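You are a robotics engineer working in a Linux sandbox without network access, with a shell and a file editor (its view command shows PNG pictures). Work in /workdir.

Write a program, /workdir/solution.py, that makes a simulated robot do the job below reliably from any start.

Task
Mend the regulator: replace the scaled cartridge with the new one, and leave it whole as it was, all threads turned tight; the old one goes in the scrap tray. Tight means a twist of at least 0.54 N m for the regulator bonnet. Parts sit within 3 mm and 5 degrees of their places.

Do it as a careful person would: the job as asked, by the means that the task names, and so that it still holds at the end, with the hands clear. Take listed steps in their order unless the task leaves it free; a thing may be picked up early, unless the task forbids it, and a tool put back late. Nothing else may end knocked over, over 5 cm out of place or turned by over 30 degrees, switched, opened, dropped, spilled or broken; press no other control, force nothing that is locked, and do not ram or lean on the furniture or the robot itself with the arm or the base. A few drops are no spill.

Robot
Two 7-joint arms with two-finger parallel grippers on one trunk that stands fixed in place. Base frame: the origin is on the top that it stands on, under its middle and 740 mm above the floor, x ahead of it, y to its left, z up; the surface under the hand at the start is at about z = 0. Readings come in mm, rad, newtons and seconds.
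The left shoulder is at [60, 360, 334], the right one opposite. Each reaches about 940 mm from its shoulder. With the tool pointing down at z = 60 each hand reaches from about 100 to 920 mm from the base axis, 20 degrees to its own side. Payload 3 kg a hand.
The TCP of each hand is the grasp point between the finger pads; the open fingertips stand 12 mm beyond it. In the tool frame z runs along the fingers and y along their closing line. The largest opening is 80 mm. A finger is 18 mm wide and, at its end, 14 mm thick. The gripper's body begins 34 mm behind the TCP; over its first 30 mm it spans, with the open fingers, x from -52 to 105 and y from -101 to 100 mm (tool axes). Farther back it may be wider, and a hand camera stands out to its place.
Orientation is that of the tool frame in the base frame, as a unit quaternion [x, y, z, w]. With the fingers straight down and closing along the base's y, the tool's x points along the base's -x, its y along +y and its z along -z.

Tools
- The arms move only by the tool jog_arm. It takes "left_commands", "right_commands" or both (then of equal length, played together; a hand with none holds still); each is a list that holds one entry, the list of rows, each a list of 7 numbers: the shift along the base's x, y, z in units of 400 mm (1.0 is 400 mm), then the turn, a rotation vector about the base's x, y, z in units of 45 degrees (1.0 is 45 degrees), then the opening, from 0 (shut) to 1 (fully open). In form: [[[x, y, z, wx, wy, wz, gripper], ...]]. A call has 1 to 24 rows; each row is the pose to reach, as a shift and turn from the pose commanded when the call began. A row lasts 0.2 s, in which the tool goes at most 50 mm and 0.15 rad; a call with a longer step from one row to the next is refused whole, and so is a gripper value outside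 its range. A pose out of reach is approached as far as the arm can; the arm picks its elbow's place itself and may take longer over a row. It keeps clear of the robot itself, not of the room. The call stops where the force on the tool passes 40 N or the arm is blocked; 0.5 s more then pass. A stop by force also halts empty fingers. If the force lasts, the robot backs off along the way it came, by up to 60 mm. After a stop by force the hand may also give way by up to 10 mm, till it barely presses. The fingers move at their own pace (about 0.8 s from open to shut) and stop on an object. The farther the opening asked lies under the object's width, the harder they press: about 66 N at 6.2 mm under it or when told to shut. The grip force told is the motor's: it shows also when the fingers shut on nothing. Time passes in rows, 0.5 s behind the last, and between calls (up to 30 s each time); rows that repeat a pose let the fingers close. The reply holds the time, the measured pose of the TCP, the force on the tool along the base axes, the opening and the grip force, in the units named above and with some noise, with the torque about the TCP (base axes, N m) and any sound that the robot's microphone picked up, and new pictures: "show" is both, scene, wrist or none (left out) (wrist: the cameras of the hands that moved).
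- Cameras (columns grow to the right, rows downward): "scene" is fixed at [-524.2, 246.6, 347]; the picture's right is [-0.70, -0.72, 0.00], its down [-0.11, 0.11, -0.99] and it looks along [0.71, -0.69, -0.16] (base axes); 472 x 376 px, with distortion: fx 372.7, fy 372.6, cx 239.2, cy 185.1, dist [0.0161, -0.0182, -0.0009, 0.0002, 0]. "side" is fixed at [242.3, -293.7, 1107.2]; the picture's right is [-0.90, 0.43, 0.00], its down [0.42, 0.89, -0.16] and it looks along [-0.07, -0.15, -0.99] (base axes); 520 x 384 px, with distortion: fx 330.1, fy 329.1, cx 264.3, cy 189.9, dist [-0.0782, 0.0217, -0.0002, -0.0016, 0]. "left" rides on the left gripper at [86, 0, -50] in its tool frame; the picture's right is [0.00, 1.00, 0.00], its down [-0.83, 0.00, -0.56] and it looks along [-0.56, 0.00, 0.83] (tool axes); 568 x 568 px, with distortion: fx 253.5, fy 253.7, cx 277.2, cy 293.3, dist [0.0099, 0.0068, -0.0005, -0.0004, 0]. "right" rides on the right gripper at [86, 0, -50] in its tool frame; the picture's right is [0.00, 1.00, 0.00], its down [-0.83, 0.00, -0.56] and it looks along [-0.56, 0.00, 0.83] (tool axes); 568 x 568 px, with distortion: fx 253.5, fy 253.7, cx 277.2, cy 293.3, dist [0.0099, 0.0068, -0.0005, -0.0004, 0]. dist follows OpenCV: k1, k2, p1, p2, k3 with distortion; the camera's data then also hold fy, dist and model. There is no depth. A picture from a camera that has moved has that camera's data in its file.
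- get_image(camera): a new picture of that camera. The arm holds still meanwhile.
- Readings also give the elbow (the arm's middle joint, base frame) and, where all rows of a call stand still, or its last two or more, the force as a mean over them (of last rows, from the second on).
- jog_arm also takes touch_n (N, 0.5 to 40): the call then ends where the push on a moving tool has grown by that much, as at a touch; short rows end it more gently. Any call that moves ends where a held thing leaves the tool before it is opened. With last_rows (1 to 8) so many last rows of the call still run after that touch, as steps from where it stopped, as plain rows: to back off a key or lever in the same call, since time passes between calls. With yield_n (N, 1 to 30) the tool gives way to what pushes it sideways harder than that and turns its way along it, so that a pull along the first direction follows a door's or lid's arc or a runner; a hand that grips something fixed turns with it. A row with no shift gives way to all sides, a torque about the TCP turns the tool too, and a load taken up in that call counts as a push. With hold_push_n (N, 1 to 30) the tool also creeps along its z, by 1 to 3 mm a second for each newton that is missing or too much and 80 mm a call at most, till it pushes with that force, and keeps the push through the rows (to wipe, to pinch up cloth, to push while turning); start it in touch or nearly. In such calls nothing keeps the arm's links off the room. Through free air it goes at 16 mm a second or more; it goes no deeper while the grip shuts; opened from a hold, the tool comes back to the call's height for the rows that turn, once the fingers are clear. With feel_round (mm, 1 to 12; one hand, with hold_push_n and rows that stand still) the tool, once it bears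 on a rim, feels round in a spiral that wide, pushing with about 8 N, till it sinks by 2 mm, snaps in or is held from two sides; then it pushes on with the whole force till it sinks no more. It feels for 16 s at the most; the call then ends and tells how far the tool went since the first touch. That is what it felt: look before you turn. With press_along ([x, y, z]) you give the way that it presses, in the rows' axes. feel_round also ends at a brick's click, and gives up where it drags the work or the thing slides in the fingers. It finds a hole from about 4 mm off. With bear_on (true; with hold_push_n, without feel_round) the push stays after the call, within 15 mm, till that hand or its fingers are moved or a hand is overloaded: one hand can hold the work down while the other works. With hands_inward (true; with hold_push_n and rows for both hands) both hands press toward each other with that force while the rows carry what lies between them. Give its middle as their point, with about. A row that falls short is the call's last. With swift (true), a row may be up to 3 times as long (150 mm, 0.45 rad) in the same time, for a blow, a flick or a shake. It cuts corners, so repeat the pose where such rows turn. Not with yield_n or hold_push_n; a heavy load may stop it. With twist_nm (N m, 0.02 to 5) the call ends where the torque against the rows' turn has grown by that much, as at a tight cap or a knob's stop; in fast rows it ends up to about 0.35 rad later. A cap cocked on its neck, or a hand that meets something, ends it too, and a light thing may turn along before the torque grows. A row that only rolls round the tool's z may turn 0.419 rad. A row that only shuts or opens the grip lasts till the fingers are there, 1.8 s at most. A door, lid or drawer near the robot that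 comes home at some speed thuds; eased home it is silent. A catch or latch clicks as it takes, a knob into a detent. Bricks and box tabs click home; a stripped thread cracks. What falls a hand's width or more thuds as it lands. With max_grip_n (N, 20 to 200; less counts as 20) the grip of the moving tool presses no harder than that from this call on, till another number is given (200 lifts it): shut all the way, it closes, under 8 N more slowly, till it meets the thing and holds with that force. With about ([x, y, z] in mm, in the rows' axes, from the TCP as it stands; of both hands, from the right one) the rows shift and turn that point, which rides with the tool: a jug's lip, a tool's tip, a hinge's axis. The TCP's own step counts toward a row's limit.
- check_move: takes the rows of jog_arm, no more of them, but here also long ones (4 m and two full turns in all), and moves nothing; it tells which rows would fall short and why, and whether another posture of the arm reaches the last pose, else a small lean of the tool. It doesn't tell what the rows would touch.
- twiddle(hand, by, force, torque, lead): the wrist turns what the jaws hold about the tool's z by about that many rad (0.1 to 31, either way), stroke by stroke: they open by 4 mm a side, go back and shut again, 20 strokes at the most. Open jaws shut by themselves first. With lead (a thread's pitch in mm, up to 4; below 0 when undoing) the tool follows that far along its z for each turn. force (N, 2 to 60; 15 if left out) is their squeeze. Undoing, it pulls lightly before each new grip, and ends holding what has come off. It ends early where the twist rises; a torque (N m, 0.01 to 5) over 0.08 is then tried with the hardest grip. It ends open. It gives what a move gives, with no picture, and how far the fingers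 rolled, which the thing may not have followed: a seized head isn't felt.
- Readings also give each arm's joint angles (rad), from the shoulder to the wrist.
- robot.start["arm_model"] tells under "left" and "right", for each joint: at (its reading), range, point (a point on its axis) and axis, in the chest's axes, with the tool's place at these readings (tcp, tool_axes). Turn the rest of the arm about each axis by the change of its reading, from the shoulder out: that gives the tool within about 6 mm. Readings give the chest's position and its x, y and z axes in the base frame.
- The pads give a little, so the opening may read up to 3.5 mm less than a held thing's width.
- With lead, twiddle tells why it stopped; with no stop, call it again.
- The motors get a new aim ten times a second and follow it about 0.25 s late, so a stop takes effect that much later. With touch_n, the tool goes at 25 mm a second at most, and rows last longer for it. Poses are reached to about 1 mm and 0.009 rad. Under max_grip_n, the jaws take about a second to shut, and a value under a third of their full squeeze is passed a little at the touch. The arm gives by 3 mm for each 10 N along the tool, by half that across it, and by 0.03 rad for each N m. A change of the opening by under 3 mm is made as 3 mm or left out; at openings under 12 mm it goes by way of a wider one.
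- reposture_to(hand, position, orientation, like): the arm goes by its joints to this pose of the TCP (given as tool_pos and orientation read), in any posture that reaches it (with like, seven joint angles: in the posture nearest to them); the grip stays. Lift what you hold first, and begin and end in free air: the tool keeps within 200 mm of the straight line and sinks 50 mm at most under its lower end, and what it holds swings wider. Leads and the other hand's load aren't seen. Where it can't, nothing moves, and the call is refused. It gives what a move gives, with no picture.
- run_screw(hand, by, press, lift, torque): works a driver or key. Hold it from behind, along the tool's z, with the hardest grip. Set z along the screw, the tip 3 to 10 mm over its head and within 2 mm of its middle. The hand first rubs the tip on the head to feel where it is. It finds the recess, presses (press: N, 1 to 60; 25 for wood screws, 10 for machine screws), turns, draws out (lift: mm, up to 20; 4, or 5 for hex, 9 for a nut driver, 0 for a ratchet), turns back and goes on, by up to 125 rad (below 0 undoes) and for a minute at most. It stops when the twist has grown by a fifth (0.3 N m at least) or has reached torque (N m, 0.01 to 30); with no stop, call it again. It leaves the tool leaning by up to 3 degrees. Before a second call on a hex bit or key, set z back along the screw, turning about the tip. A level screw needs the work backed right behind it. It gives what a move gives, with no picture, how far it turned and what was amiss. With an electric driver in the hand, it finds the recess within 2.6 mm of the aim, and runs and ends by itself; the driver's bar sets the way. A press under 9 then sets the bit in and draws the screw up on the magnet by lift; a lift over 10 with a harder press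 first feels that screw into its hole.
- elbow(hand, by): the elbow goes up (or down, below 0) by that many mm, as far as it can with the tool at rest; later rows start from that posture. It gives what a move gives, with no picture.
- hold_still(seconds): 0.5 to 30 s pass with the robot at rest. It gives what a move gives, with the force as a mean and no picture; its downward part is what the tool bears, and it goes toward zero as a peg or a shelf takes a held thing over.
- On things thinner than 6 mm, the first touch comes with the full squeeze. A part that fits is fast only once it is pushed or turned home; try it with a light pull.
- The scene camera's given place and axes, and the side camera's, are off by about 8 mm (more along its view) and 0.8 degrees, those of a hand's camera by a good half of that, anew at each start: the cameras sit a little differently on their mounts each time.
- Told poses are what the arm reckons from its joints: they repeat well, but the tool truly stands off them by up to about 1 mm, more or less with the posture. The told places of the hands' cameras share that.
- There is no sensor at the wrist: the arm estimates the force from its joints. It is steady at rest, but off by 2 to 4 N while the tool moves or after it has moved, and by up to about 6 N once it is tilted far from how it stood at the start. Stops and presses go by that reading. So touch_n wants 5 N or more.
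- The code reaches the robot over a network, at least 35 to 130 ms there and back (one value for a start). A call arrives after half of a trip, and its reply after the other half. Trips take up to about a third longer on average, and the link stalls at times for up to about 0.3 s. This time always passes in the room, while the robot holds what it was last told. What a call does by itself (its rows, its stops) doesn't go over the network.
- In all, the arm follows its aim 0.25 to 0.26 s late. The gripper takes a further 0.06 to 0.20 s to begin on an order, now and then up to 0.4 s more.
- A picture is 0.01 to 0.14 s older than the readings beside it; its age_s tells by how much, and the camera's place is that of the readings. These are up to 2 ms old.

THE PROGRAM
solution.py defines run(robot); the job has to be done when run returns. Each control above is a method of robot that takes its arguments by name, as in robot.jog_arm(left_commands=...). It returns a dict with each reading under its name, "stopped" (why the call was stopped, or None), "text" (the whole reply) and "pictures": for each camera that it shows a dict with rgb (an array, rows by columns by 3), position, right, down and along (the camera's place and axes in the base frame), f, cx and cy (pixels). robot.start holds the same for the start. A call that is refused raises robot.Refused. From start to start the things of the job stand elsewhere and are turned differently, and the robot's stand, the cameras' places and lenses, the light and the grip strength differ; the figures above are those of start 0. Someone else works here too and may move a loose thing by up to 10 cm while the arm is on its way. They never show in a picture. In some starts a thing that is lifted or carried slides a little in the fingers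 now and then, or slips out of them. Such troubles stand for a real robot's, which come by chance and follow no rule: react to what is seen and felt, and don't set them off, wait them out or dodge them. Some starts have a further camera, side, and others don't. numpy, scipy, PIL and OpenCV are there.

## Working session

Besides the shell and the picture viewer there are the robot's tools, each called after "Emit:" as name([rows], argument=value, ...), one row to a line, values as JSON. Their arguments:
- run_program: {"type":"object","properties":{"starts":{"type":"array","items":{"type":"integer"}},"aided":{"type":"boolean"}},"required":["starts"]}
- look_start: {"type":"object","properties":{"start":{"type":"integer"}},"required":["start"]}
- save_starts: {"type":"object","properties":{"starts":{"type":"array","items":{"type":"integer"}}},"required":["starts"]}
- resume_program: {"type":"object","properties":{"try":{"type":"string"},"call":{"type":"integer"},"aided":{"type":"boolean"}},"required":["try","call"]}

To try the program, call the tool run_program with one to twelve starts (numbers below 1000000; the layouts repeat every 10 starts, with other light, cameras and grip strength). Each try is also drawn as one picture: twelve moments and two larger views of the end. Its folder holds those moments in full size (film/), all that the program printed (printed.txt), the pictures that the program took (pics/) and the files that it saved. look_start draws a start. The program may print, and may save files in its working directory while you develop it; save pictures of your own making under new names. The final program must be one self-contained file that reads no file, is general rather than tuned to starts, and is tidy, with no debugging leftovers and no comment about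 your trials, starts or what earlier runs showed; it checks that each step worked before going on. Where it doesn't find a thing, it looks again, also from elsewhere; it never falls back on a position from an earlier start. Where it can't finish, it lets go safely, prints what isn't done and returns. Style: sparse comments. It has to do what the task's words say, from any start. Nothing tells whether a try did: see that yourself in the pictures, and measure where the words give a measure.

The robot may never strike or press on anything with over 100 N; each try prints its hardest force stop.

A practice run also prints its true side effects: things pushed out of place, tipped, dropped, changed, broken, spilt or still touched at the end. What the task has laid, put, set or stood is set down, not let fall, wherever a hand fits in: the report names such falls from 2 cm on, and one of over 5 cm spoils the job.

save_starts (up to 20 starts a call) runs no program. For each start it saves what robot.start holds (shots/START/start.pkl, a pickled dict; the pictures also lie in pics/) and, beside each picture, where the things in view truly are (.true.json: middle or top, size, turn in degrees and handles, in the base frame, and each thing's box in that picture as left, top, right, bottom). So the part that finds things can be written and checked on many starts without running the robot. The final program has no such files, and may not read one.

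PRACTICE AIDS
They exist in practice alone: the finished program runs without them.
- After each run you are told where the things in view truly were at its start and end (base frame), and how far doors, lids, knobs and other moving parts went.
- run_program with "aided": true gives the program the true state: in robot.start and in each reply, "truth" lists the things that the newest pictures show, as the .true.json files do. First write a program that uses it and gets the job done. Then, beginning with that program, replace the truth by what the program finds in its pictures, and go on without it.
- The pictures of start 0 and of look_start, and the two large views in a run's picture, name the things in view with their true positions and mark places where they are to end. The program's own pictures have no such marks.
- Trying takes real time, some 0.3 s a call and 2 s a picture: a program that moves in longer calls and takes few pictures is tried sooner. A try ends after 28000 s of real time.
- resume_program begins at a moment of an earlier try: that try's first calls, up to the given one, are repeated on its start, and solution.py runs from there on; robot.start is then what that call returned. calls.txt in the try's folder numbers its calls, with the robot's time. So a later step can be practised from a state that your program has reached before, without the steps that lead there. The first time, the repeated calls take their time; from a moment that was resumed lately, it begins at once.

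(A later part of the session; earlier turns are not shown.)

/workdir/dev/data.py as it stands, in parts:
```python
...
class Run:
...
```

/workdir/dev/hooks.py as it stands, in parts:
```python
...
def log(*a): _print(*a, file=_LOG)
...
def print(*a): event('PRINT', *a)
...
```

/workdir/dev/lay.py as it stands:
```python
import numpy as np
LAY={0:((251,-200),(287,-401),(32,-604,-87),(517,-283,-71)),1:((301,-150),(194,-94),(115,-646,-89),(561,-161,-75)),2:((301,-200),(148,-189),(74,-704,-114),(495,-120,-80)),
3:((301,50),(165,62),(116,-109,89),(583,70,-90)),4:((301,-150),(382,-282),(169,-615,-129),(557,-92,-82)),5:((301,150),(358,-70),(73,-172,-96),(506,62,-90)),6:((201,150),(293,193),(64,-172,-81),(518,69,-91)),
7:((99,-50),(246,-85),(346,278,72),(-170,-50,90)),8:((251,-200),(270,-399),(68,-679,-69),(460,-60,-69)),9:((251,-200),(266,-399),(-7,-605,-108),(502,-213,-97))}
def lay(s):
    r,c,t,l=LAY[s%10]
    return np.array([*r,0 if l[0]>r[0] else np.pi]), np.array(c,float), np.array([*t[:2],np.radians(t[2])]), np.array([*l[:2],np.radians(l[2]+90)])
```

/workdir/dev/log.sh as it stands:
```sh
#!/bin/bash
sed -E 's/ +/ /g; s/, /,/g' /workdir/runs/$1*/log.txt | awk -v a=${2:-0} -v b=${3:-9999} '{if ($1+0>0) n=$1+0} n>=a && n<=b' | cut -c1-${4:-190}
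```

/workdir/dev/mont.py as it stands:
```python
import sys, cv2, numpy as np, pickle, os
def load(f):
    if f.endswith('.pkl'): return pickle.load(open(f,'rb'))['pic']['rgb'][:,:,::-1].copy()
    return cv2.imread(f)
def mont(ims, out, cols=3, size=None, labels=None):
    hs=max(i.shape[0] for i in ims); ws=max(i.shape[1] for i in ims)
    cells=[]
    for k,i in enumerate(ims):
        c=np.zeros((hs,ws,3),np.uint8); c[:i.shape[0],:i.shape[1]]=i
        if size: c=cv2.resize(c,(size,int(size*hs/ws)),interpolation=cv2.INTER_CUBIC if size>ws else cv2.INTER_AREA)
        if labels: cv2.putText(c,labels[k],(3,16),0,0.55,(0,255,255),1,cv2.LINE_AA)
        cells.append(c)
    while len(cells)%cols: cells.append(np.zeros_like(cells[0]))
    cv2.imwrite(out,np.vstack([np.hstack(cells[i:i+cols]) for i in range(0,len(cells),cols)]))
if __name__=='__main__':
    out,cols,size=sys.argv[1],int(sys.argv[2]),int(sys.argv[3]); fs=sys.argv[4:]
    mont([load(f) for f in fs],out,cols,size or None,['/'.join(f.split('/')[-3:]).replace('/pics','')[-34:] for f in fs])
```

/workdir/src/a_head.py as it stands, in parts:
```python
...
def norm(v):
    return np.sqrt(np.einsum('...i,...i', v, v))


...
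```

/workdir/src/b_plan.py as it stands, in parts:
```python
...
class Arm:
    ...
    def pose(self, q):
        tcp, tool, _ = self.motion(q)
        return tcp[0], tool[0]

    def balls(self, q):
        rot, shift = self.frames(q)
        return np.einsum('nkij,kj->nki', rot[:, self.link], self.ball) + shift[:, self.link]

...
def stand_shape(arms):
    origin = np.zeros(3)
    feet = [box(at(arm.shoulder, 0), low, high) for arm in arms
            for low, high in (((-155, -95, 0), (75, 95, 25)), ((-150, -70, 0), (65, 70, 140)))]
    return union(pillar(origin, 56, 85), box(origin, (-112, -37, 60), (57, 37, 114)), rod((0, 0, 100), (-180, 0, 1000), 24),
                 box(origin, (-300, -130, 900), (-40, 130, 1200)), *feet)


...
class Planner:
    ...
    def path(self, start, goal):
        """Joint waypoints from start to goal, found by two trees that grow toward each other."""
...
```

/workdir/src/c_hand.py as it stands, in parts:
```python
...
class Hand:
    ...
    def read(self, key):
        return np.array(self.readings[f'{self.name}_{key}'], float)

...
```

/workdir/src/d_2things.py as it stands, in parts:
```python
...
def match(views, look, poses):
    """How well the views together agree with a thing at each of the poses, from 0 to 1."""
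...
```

View /workdir/view/m1.png

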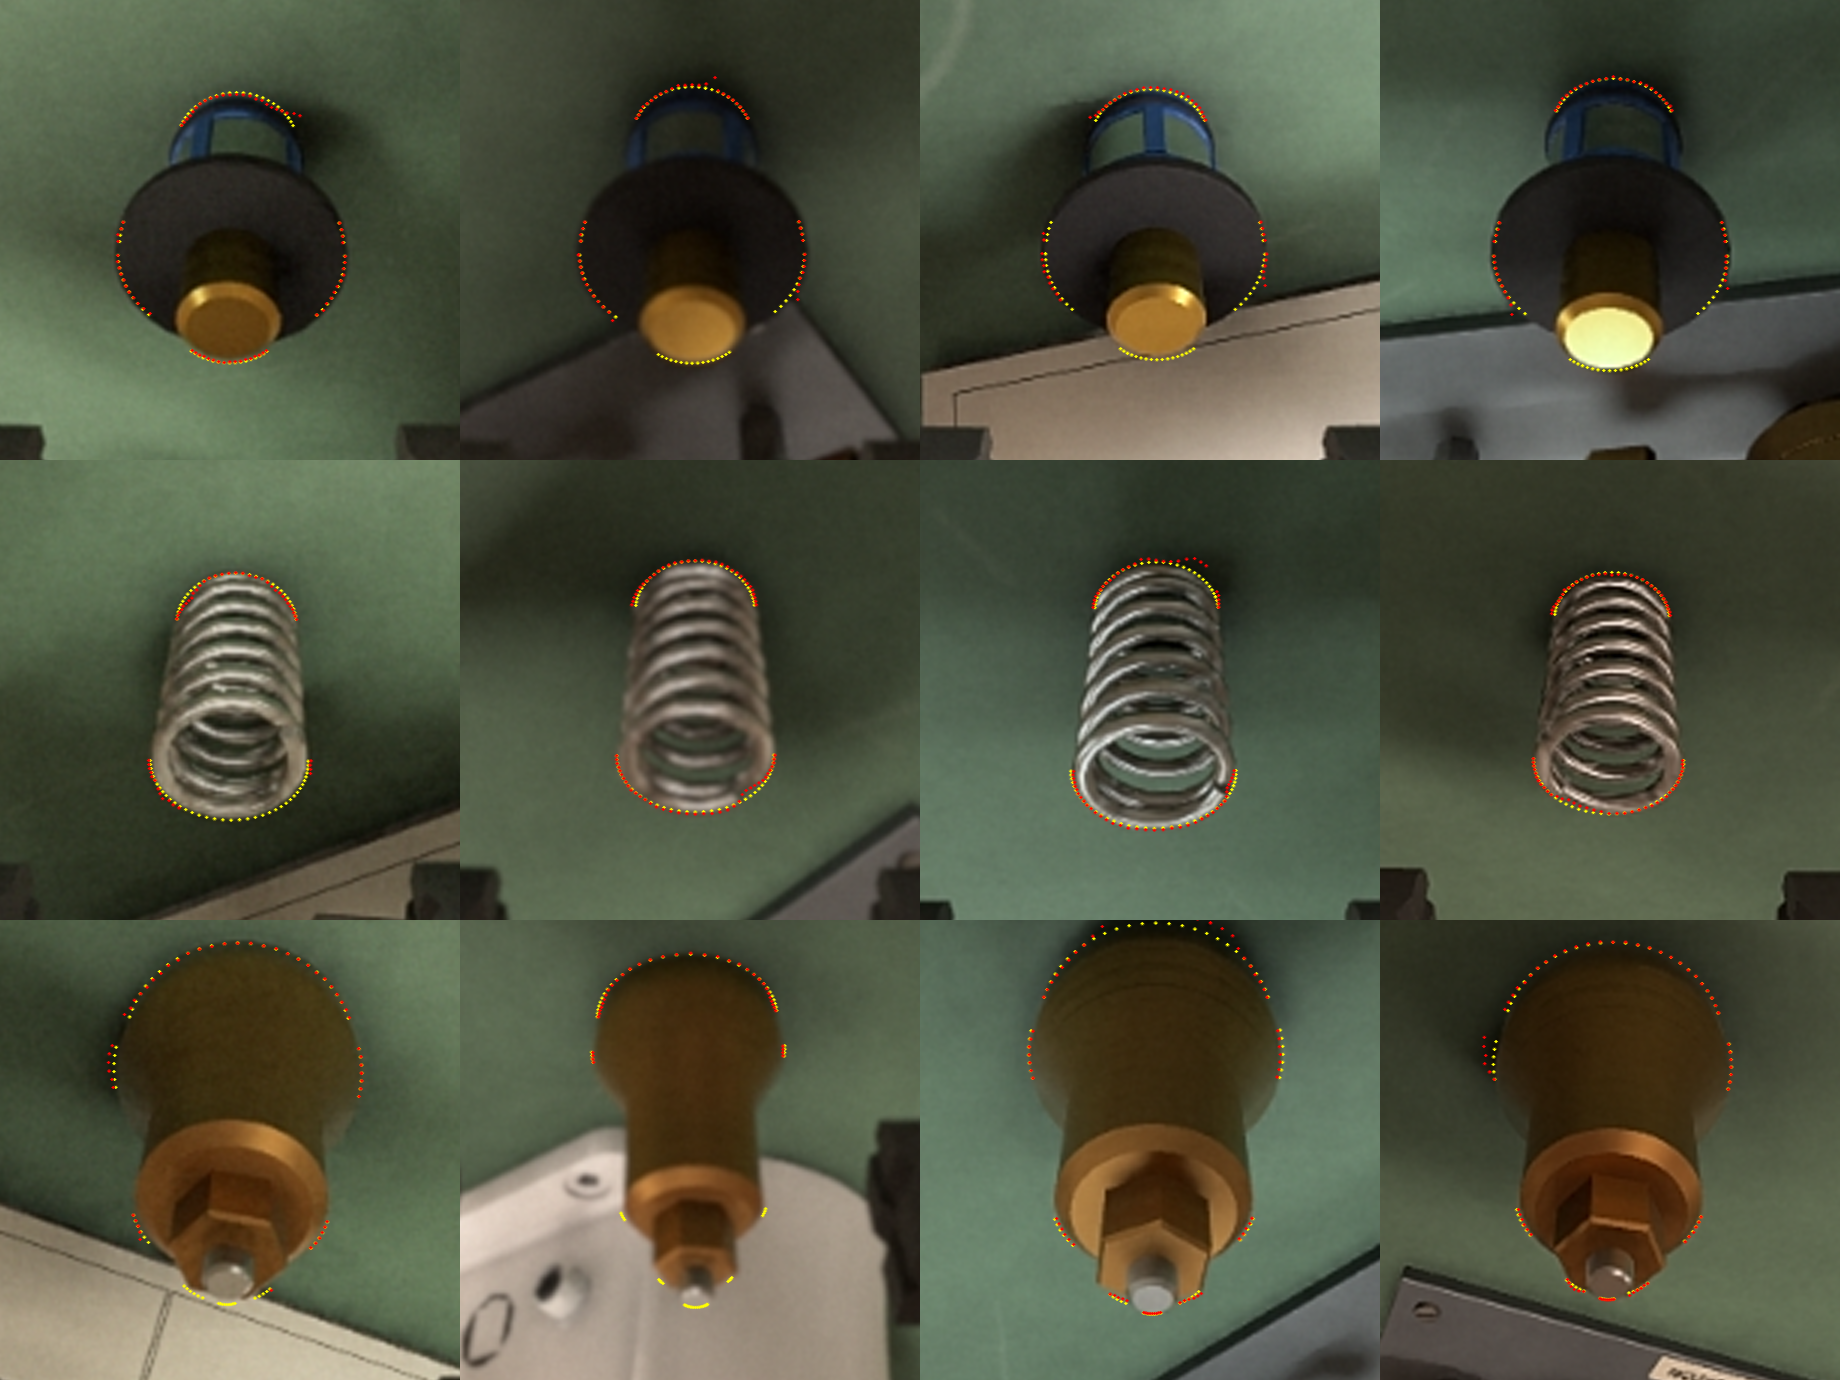

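```bash
cd /workdir; bash dev/log.sh 011_start29 120 400 220 | grep -v PIC | tail -32; bash dev/log.sh 011_start26 150 215 150 | grep -E "fit|feel" | head -30
```

```text
!! 151 fit_new>visit>travel REFUSED it found no way there; nothing moved
 right [2.576,0.339,-1.82,2.723,0.227,1.47,-0.405] [2.243,-0.041,-1.527,2.739,-0.182,1.472,-0.178]
!! 152 visit>travel>go SLID new cartridge [-11.74 0.43 25.7 ] [-13.43 1.69 24.79] t 29
152 visit>travel>go r t270 [206.6,-251.7,159.2] y47.7 F [0.8,-0.9,-1.5] T 0.02 g 14.7 [tridge [-13. 2. 25.] t29] 
153 visit>travel>go r t271 [205.4,-262.1,155.1] y51.4 F [1.9,-1.4,-0.7] T -0.18 g 14.7 [tridge [-13. 1. 25.] t32] 
154 visit>travel>go r t272 [208.7,-268.0,152.1] y55.6 F [1.0,-1.5,0.7] T 0.01 g 14.7 [tridge [-13. 1. 24.] t32] 
!! 154 fit_new>visit>travel REFUSED it found no way there; nothing moved
 right [2.347,0.209,-1.567,2.745,-0.003,1.447,-0.384] [1.911,-0.422,-1.234,2.755,-0.591,1.475,0.049]
155 visit>travel>go r t273 [211.9,-272.0,150.3] y59.9 F [2.2,0.6,-1.6] T -0.06 g 14.7 [tridge [-13. 2. 25.] t32] 
156 visit>travel>go r t274 [226.8,-266.9,152.9] y64.3 F [1.8,-0.6,-0.8] T -0.21 g 14.7 [tridge [-14. 1. 25.] t27] 
157 visit>travel>go r t276 [254.6,-255.6,162.0] y67.6 F [-0.9,-2.2,-0.7] T 0.03 g 14.7 [tridge [-12. 1. 25.] t17] 
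Traceback (most recent call last):
 File "solution.py",line 872,in run
 try: _run(Spy(robot))
 ~~~~^^^^^^^^^^^^
 File "solution.py",line 810,in run
 Job(robot).run()
 ~~~~~~~~~~~~~~^^
 File "solution.py",line 802,in run
 self.fit_new()
 ~~~~~~~~~~~~^^
 File "solution.py",line 745,in fit_new
 self.visit(hand,goal)
 ~~~~~~~~~~^^^^^^^^^^^^
 File "solution.py",line 549,in visit
 hand.travel(self.planner(hand),station.q)
 ~~~~~~~~~~~^^^^^^^^^^^^^^^^^^^^^^^^^^^^^^^
 File "solution.py",line 429,in travel
 raise Trouble(f'the {self.name} arm did not keep to its path')
<run_path>.Trouble: the right arm did not keep to its path

!! EXC Trouble('the right arm did not keep to its path') ['run','run','fit_new','visit','travel']
150 fit_spring>pick>feel r t289 [319.7,370.1,32.3] y175.6 F [0.2,0.1,0.0] T 0.1 g 47.7 
151 fit_spring>pick>grip r t291 [319.7,370.0,32.3] y175.6 F [0.2,0.0,-0.1] T 0.1 g 25.2 [spring [ 0. -0. 11.] t0] 
152 fit_spring>pick>rise>go r t293 [319.7,369.7,215.2] y175.6 F [0.8,0.1,-1.0] T 0.06 g 25.2 [spring [ 0. -0. 11.] t0] 
153 fit_spring>visit>travel r t295 [292.5,314.8,205.2] y174.3 F [0.0,0.7,-1.9] T 0.13 g 25.2 dev 0.08 [spring [-0. -0. 11.] t2] 
154 fit_spring>visit>travel r t296 [250.8,242.2,210.5] y173.7 F [0.0,-0.4,-0.1] T 0.15 g 25.2 dev 0.06 [spring [-0. 0. 12.] t2] 
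155 fit_spring>visit>travel r t298 [201.8,149.8,214.6] y173.1 F [-0.6,0.7,-0.9] T 0.08 g 25.2 dev 0.05 [spring [ 0. -0. 12.] t0] 
156 fit_spring>fit>descend>go r t299 [200.6,149.4,139.9] y173.1 F [-0.9,-0.3,-0.4] T 0.14 g 25.2 [spring [ 0. -1. 11.] t0] 
157 fit_spring>fit PIC p18 
158 fit_spring>fit>go r t300 [201.2,150.0,139.8] y173.1 F [-0.9,-0.3,-1.2] T 0.08 g 25.2 [spring [ 1. -0. 11.] t0] 
159 fit_spring>fit>feel r t304 [201.7,150.0,110.6] y173.1 F [-1.3,0.3,0.6] T 0.1 g 25.2 [spring [ 0. -0. 12.] t0] STOP
160 fit_spring r t305 [201.8,150.0,110.6] y173.1 F [-1.1,0.3,0.3] T 0.1 g 48.2 
161 fit_spring>rise>go r t307 [201.3,149.5,215.4] y173.1 F [-1.3,-0.6,-1.8] T 0.02 g 48.2 
162 fit_bonnet>pick r t308 [201.4,149.5,215.1] y173.1 F [-1.3,-0.6,-1.8] T 0.01 g 54.2 
163 fit_bonnet>pick>visit>travel r t310 [341.0,50.2,215.1] y136.0 F [-0.5,0.0,-1.3] T 0.11 g 54.2 dev 0.05 
164 fit_bonnet>pick>locate PIC p19 
165 fit_bonnet>pick>descend>go r t312 [341.0,50.4,116.9] y136.0 F [-0.8,-0.1,-0.2] T 0.22 g 54.2 
166 fit_bonnet>pick>locate PIC p20 
167 fit_bonnet>pick>go r t313 [340.7,49.7,102.1] y136.0 F [-0.3,0.2,-0.2] T 0.11 g 54.2 
168 fit_bonnet>pick>feel r t316 [340.8,50.1,55.1] y136.0 F [-0.3,0.5,-1.1] T -0.07 g 54.2 
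169 fit_bonnet>pick>grip r t318 [340.9,50.0,55.1] y136.0 F [-0.3,0.8,-1.1] T -0.06 g 33.7 [bonnet [ 0. -0. 14.] t0] 
170 fit_bonnet>pick>rise>go r t319 [340.9,49.8,215.5] y136.0 F [-1.1,-0.7,-2.5] T -0.08 g 33.7 [bonnet [-0. -0. 14.] t0] 
171 fit_bonnet>visit>travel r t321 [278.5,100.2,223.4] y147.6 F [-0.4,-0.9,-3.2] T 0.12 g 33.7 dev 0.05 [bonnet [-0. 0. 14.] t14] 
172 fit_bonnet>visit>travel r t322 [188.9,149.3,268.0] y159.8 F [-0.3,-0.7,-2.8] T 0.03 g 33.7 dev 0.01 [bonnet [-0. 0. 14.] t23] 
173 fit_bonnet>visit>travel r t324 [223.3,143.5,212.5] y158.7 F [-1.4,-0.4,-1.8] T 0.07 g 33.7 dev 0.02 [bonnet [ 0. 0. 15.] t21] 
174 fit_bonnet>visit>travel r t325 [310.8,131.3,262.8] y156.7 F [-0.6,0.0,-2.6] T 0.09 g 33.7 dev 0.01 [bonnet [-0. -0. 14.] t17] 
175 fit_bonnet>visit>travel r t327 [391.0,97.2,408.3] y156.1 F [-0.5,0.5,-2.7] T 0.15 g 33.7 dev 0.03 [bonnet [ 0. 0. 14.] t26] 
176 fit_bonnet>visit>travel r t329 [201.4,151.3,215.4] y-179.9 F [-1.5,0.0,-3.3] T 0.07 g 33.7 dev 0.01 [bonnet [-0. 0. 14.] t0] 
177 fit_bonnet>fit>descend>go r t330 [201.8,150.7,158.0] y-179.9 F [-0.4,-0.8,-2.2] T 0.08 g 33.7 [bonnet [ 0. -0. 14.] t0] 
178 fit_bonnet>fit PIC p21 
179 fit_bonnet>fit>go r t332 [201.0,149.9,158.4] y-179.9 F [0.4,0.1,-2.7] T 0.15 g 33.7 [bonnet [ 0. -0. 14.] t0] 
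```

```bash
cd /workdir; cat > /tmp/r1.py <<'E'
import sys; sys.path.insert(0,'/workdir/dev')
from data import *
for d in sorted(glob.glob('runs/01[01]*')):
    try: L=open(d+'/log.txt').read().split('\n'); r=Run(d)
    except Exception as e: continue
    st=stand_shape([h.arm for h in r.hands.values()])
    for i,l in enumerate(L):
        if 'REFUSED' in l:
            m=re.match(r'\s*(\w+) (\[.*?\]) (\[.*\])',L[i+1])
            if not m: print(d,l); continue
            arm=r.hands[m.group(1)].arm; o=[]
            for q in (eval(m.group(2)),eval(m.group(3))):
                b=arm.balls(np.array(q))[0]; a,c=arm.pairs; u=~arm.load[c]
                own=(norm(b[a]-b[c])-arm.radius[a]-arm.radius[c])[u]; s=(st(b)-arm.radius); s[(arm.link<2)|arm.load]=999
                sh=norm(b[:,:2]-arm.shoulder[:2])-arm.radius; 
                o.append(f'tcp{np.round(arm.pose(q)[0])} own{own.min():.0f}(l{arm.link[a[u][own.argmin()]]}-{arm.link[c[u][own.argmin()]]}) st{s.min():.0f}(l{arm.link[s.argmin()]}) q4={q[3]}')
            print(d[-2:],m.group(1)[0],l[-30:-15],*o)
E
python3 /tmp/r1.py
```

```text
29 r nd no way there tcp[ 259. -458.  220.] own38(l1-7) st119(l2) q4=2.852 tcp[ 266. -399.  215.] own29(l1-7) st83(l2) q4=2.859
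29 r nd no way there tcp[ 265. -399.  215.] own29(l1-7) st80(l3) q4=2.896 tcp[ 221. -380.  175.] own31(l1-7) st77(l7) q4=2.837
29 r nd no way there tcp[ 212. -343.  151.] own46(l1-7) st74(l7) q4=2.779 tcp[ 227. -324.  152.] own56(l1-7) st80(l7) q4=2.746
29 r nd no way there tcp[ 227. -324.  152.] own54(l1-7) st80(l7) q4=2.744 tcp[ 210. -270.  157.] own53(l1-7) st70(l7) q4=2.765
29 r nd no way there tcp[ 210. -270.  156.] own53(l1-7) st70(l7) q4=2.766 tcp[ 232. -246.  165.] own76(l1-7) st102(l7) q4=2.658
29 r nd no way there tcp[ 233. -246.  165.] own76(l1-7) st102(l7) q4=2.655 tcp[ 213. -234.  167.] own63(l1-7) st94(l7) q4=2.721
29 r nd no way there tcp[ 212. -234.  166.] own66(l1-7) st93(l7) q4=2.723 tcp[ 209. -268.  153.] own64(l1-7) st59(l7) q4=2.739
29 r nd no way there tcp[ 209. -267.  152.] own66(l1-7) st59(l7) q4=2.745 tcp[ 254. -256.  163.] own78(l1-7) st99(l7) q4=2.755
```

```bash
cd /workdir; grep -m3 reposture runs/011_start29/calls.txt | cut -c1-400; grep -c REFUSED runs/0*/log.txt runs/0*/printed.txt | grep -v ":0"; bash dev/log.sh 011_start29 128 150 170 | grep -v -E "^ right|PIC"
```

```text
11 15.7 s reposture_to
13 19.2 s reposture_to
67 141.3 s reposture_to
runs/011_start29/log.txt:8
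runs/010_start23/printed.txt:1
runs/010_start24/printed.txt:1
runs/010_start25/printed.txt:1
runs/010_start26/printed.txt:1
runs/010_start29/printed.txt:1
runs/011_start29/printed.txt:4
128 visit>travel>go r t244 [265.9,-398.7,214.6] y-49.8 F [0.5,-2.5,-0.5] T -0.01 g 43.5 
130 fit_new>pick>descend>go r t246 [265.5,-398.4,90.8] y-49.7 F [0.4,-2.0,-0.9] T 0.12 g 43.5 
132 fit_new>pick>go r t247 [265.9,-398.7,76.2] y-49.7 F [2.0,-0.3,-2.2] T 0.21 g 43.5 
133 fit_new>pick>feel r t249 [265.8,-399.1,55.0] y-49.7 F [0.4,-0.6,-1.8] T 0.18 g 43.5 
134 fit_new>pick>grip r t250 [265.9,-398.8,55.0] y-49.8 F [0.7,0.4,0.3] T 0.12 g 14.4 [tridge [-12. -0. 24.] t0] 
135 fit_new>pick>rise>go r t252 [265.2,-399.2,215.1] y-49.8 F [1.3,-1.2,-2.9] T -0.05 g 14.7 [tridge [-12. -0. 24.] t1] 
!! 135 fit_new>visit>travel REFUSED it found no way there; nothing moved
136 visit>travel>go r t254 [248.0,-394.4,198.1] y-46.2 F [-0.1,-3.6,-1.4] T -0.07 g 14.7 [tridge [-11. 0. 25.] t10] 
137 visit>travel>go r t255 [232.3,-388.0,185.3] y-40.2 F [0.3,-4.7,-1.0] T -0.22 g 14.7 [tridge [-11. -0. 25.] t18] 
138 visit>travel>go r t256 [220.5,-379.7,174.7] y-32.5 F [0.7,-2.7,-2.2] T -0.07 g 14.7 [tridge [-11. 0. 25.] t25] 
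139 fit_new>visit>travel r t257 [212.4,-343.1,151.2] y-3.7 F [-0.1,-2.6,-2.8] T -0.21 g 14.7 dev 0.01 [tridge [-12. 1. 25.] t37] 
!! 139 fit_new>visit>travel REFUSED it found no way there; nothing moved
140 visit>travel>go r t258 [210.1,-339.0,150.7] y3.3 F [1.0,-0.8,-3.2] T -0.19 g 14.7 [tridge [-12. 0. 25.] t39] 
141 visit>travel>go r t259 [214.8,-332.7,150.3] y10.0 F [1.4,-3.3,-1.4] T -0.34 g 14.7 [tridge [-11. 1. 25.] t38] 
142 visit>travel>go r t260 [227.2,-324.4,151.7] y16.6 F [-0.6,-0.1,-0.9] T 0.0 g 14.7 [tridge [-12. 1. 26.] t35] 
!! 142 fit_new>visit>travel REFUSED it found no way there; nothing moved
143 visit>travel>go r t261 [213.4,-309.3,149.0] y22.7 F [1.4,0.0,-0.6] T -0.02 g 14.7 [tridge [-12. 1. 25.] t37] 
144 visit>travel>go r t262 [208.2,-291.2,150.7] y29.2 F [1.9,-1.0,-0.2] T -0.15 g 14.7 [tridge [-11. 1. 25.] t36] 
145 visit>travel>go r t263 [209.9,-269.6,156.2] y35.3 F [1.4,0.0,-2.3] T -0.06 g 14.7 [tridge [-11. 0. 26.] t31] 
!! 145 fit_new>visit>travel REFUSED it found no way there; nothing moved
146 visit>travel>go r t264 [211.0,-263.8,156.2] y36.1 F [0.6,-1.1,-1.5] T -0.13 g 14.7 [tridge [-12. 1. 26.] t34] 
147 visit>travel>go r t265 [218.1,-255.6,158.0] y36.7 F [1.4,-1.5,-0.7] T -0.12 g 14.7 [tridge [-11. 1. 25.] t34] 
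148 visit>travel>go r t266 [232.4,-246.6,164.8] y37.5 F [1.9,-0.7,-0.2] T -0.12 g 14.7 [tridge [-11. 1. 25.] t33] 
!! 148 fit_new>visit>travel REFUSED it found no way there; nothing moved
149 visit>travel>go r t267 [220.1,-246.9,161.4] y40.0 F [-0.6,0.4,-0.8] T 0.09 g 14.7 [tridge [-11. 1. 25.] t34] 
150 visit>travel>go r t268 [213.1,-242.3,161.7] y42.3 F [0.8,-1.0,-2.2] T -0.14 g 14.7 [tridge [-11. 1. 26.] t33] 
```

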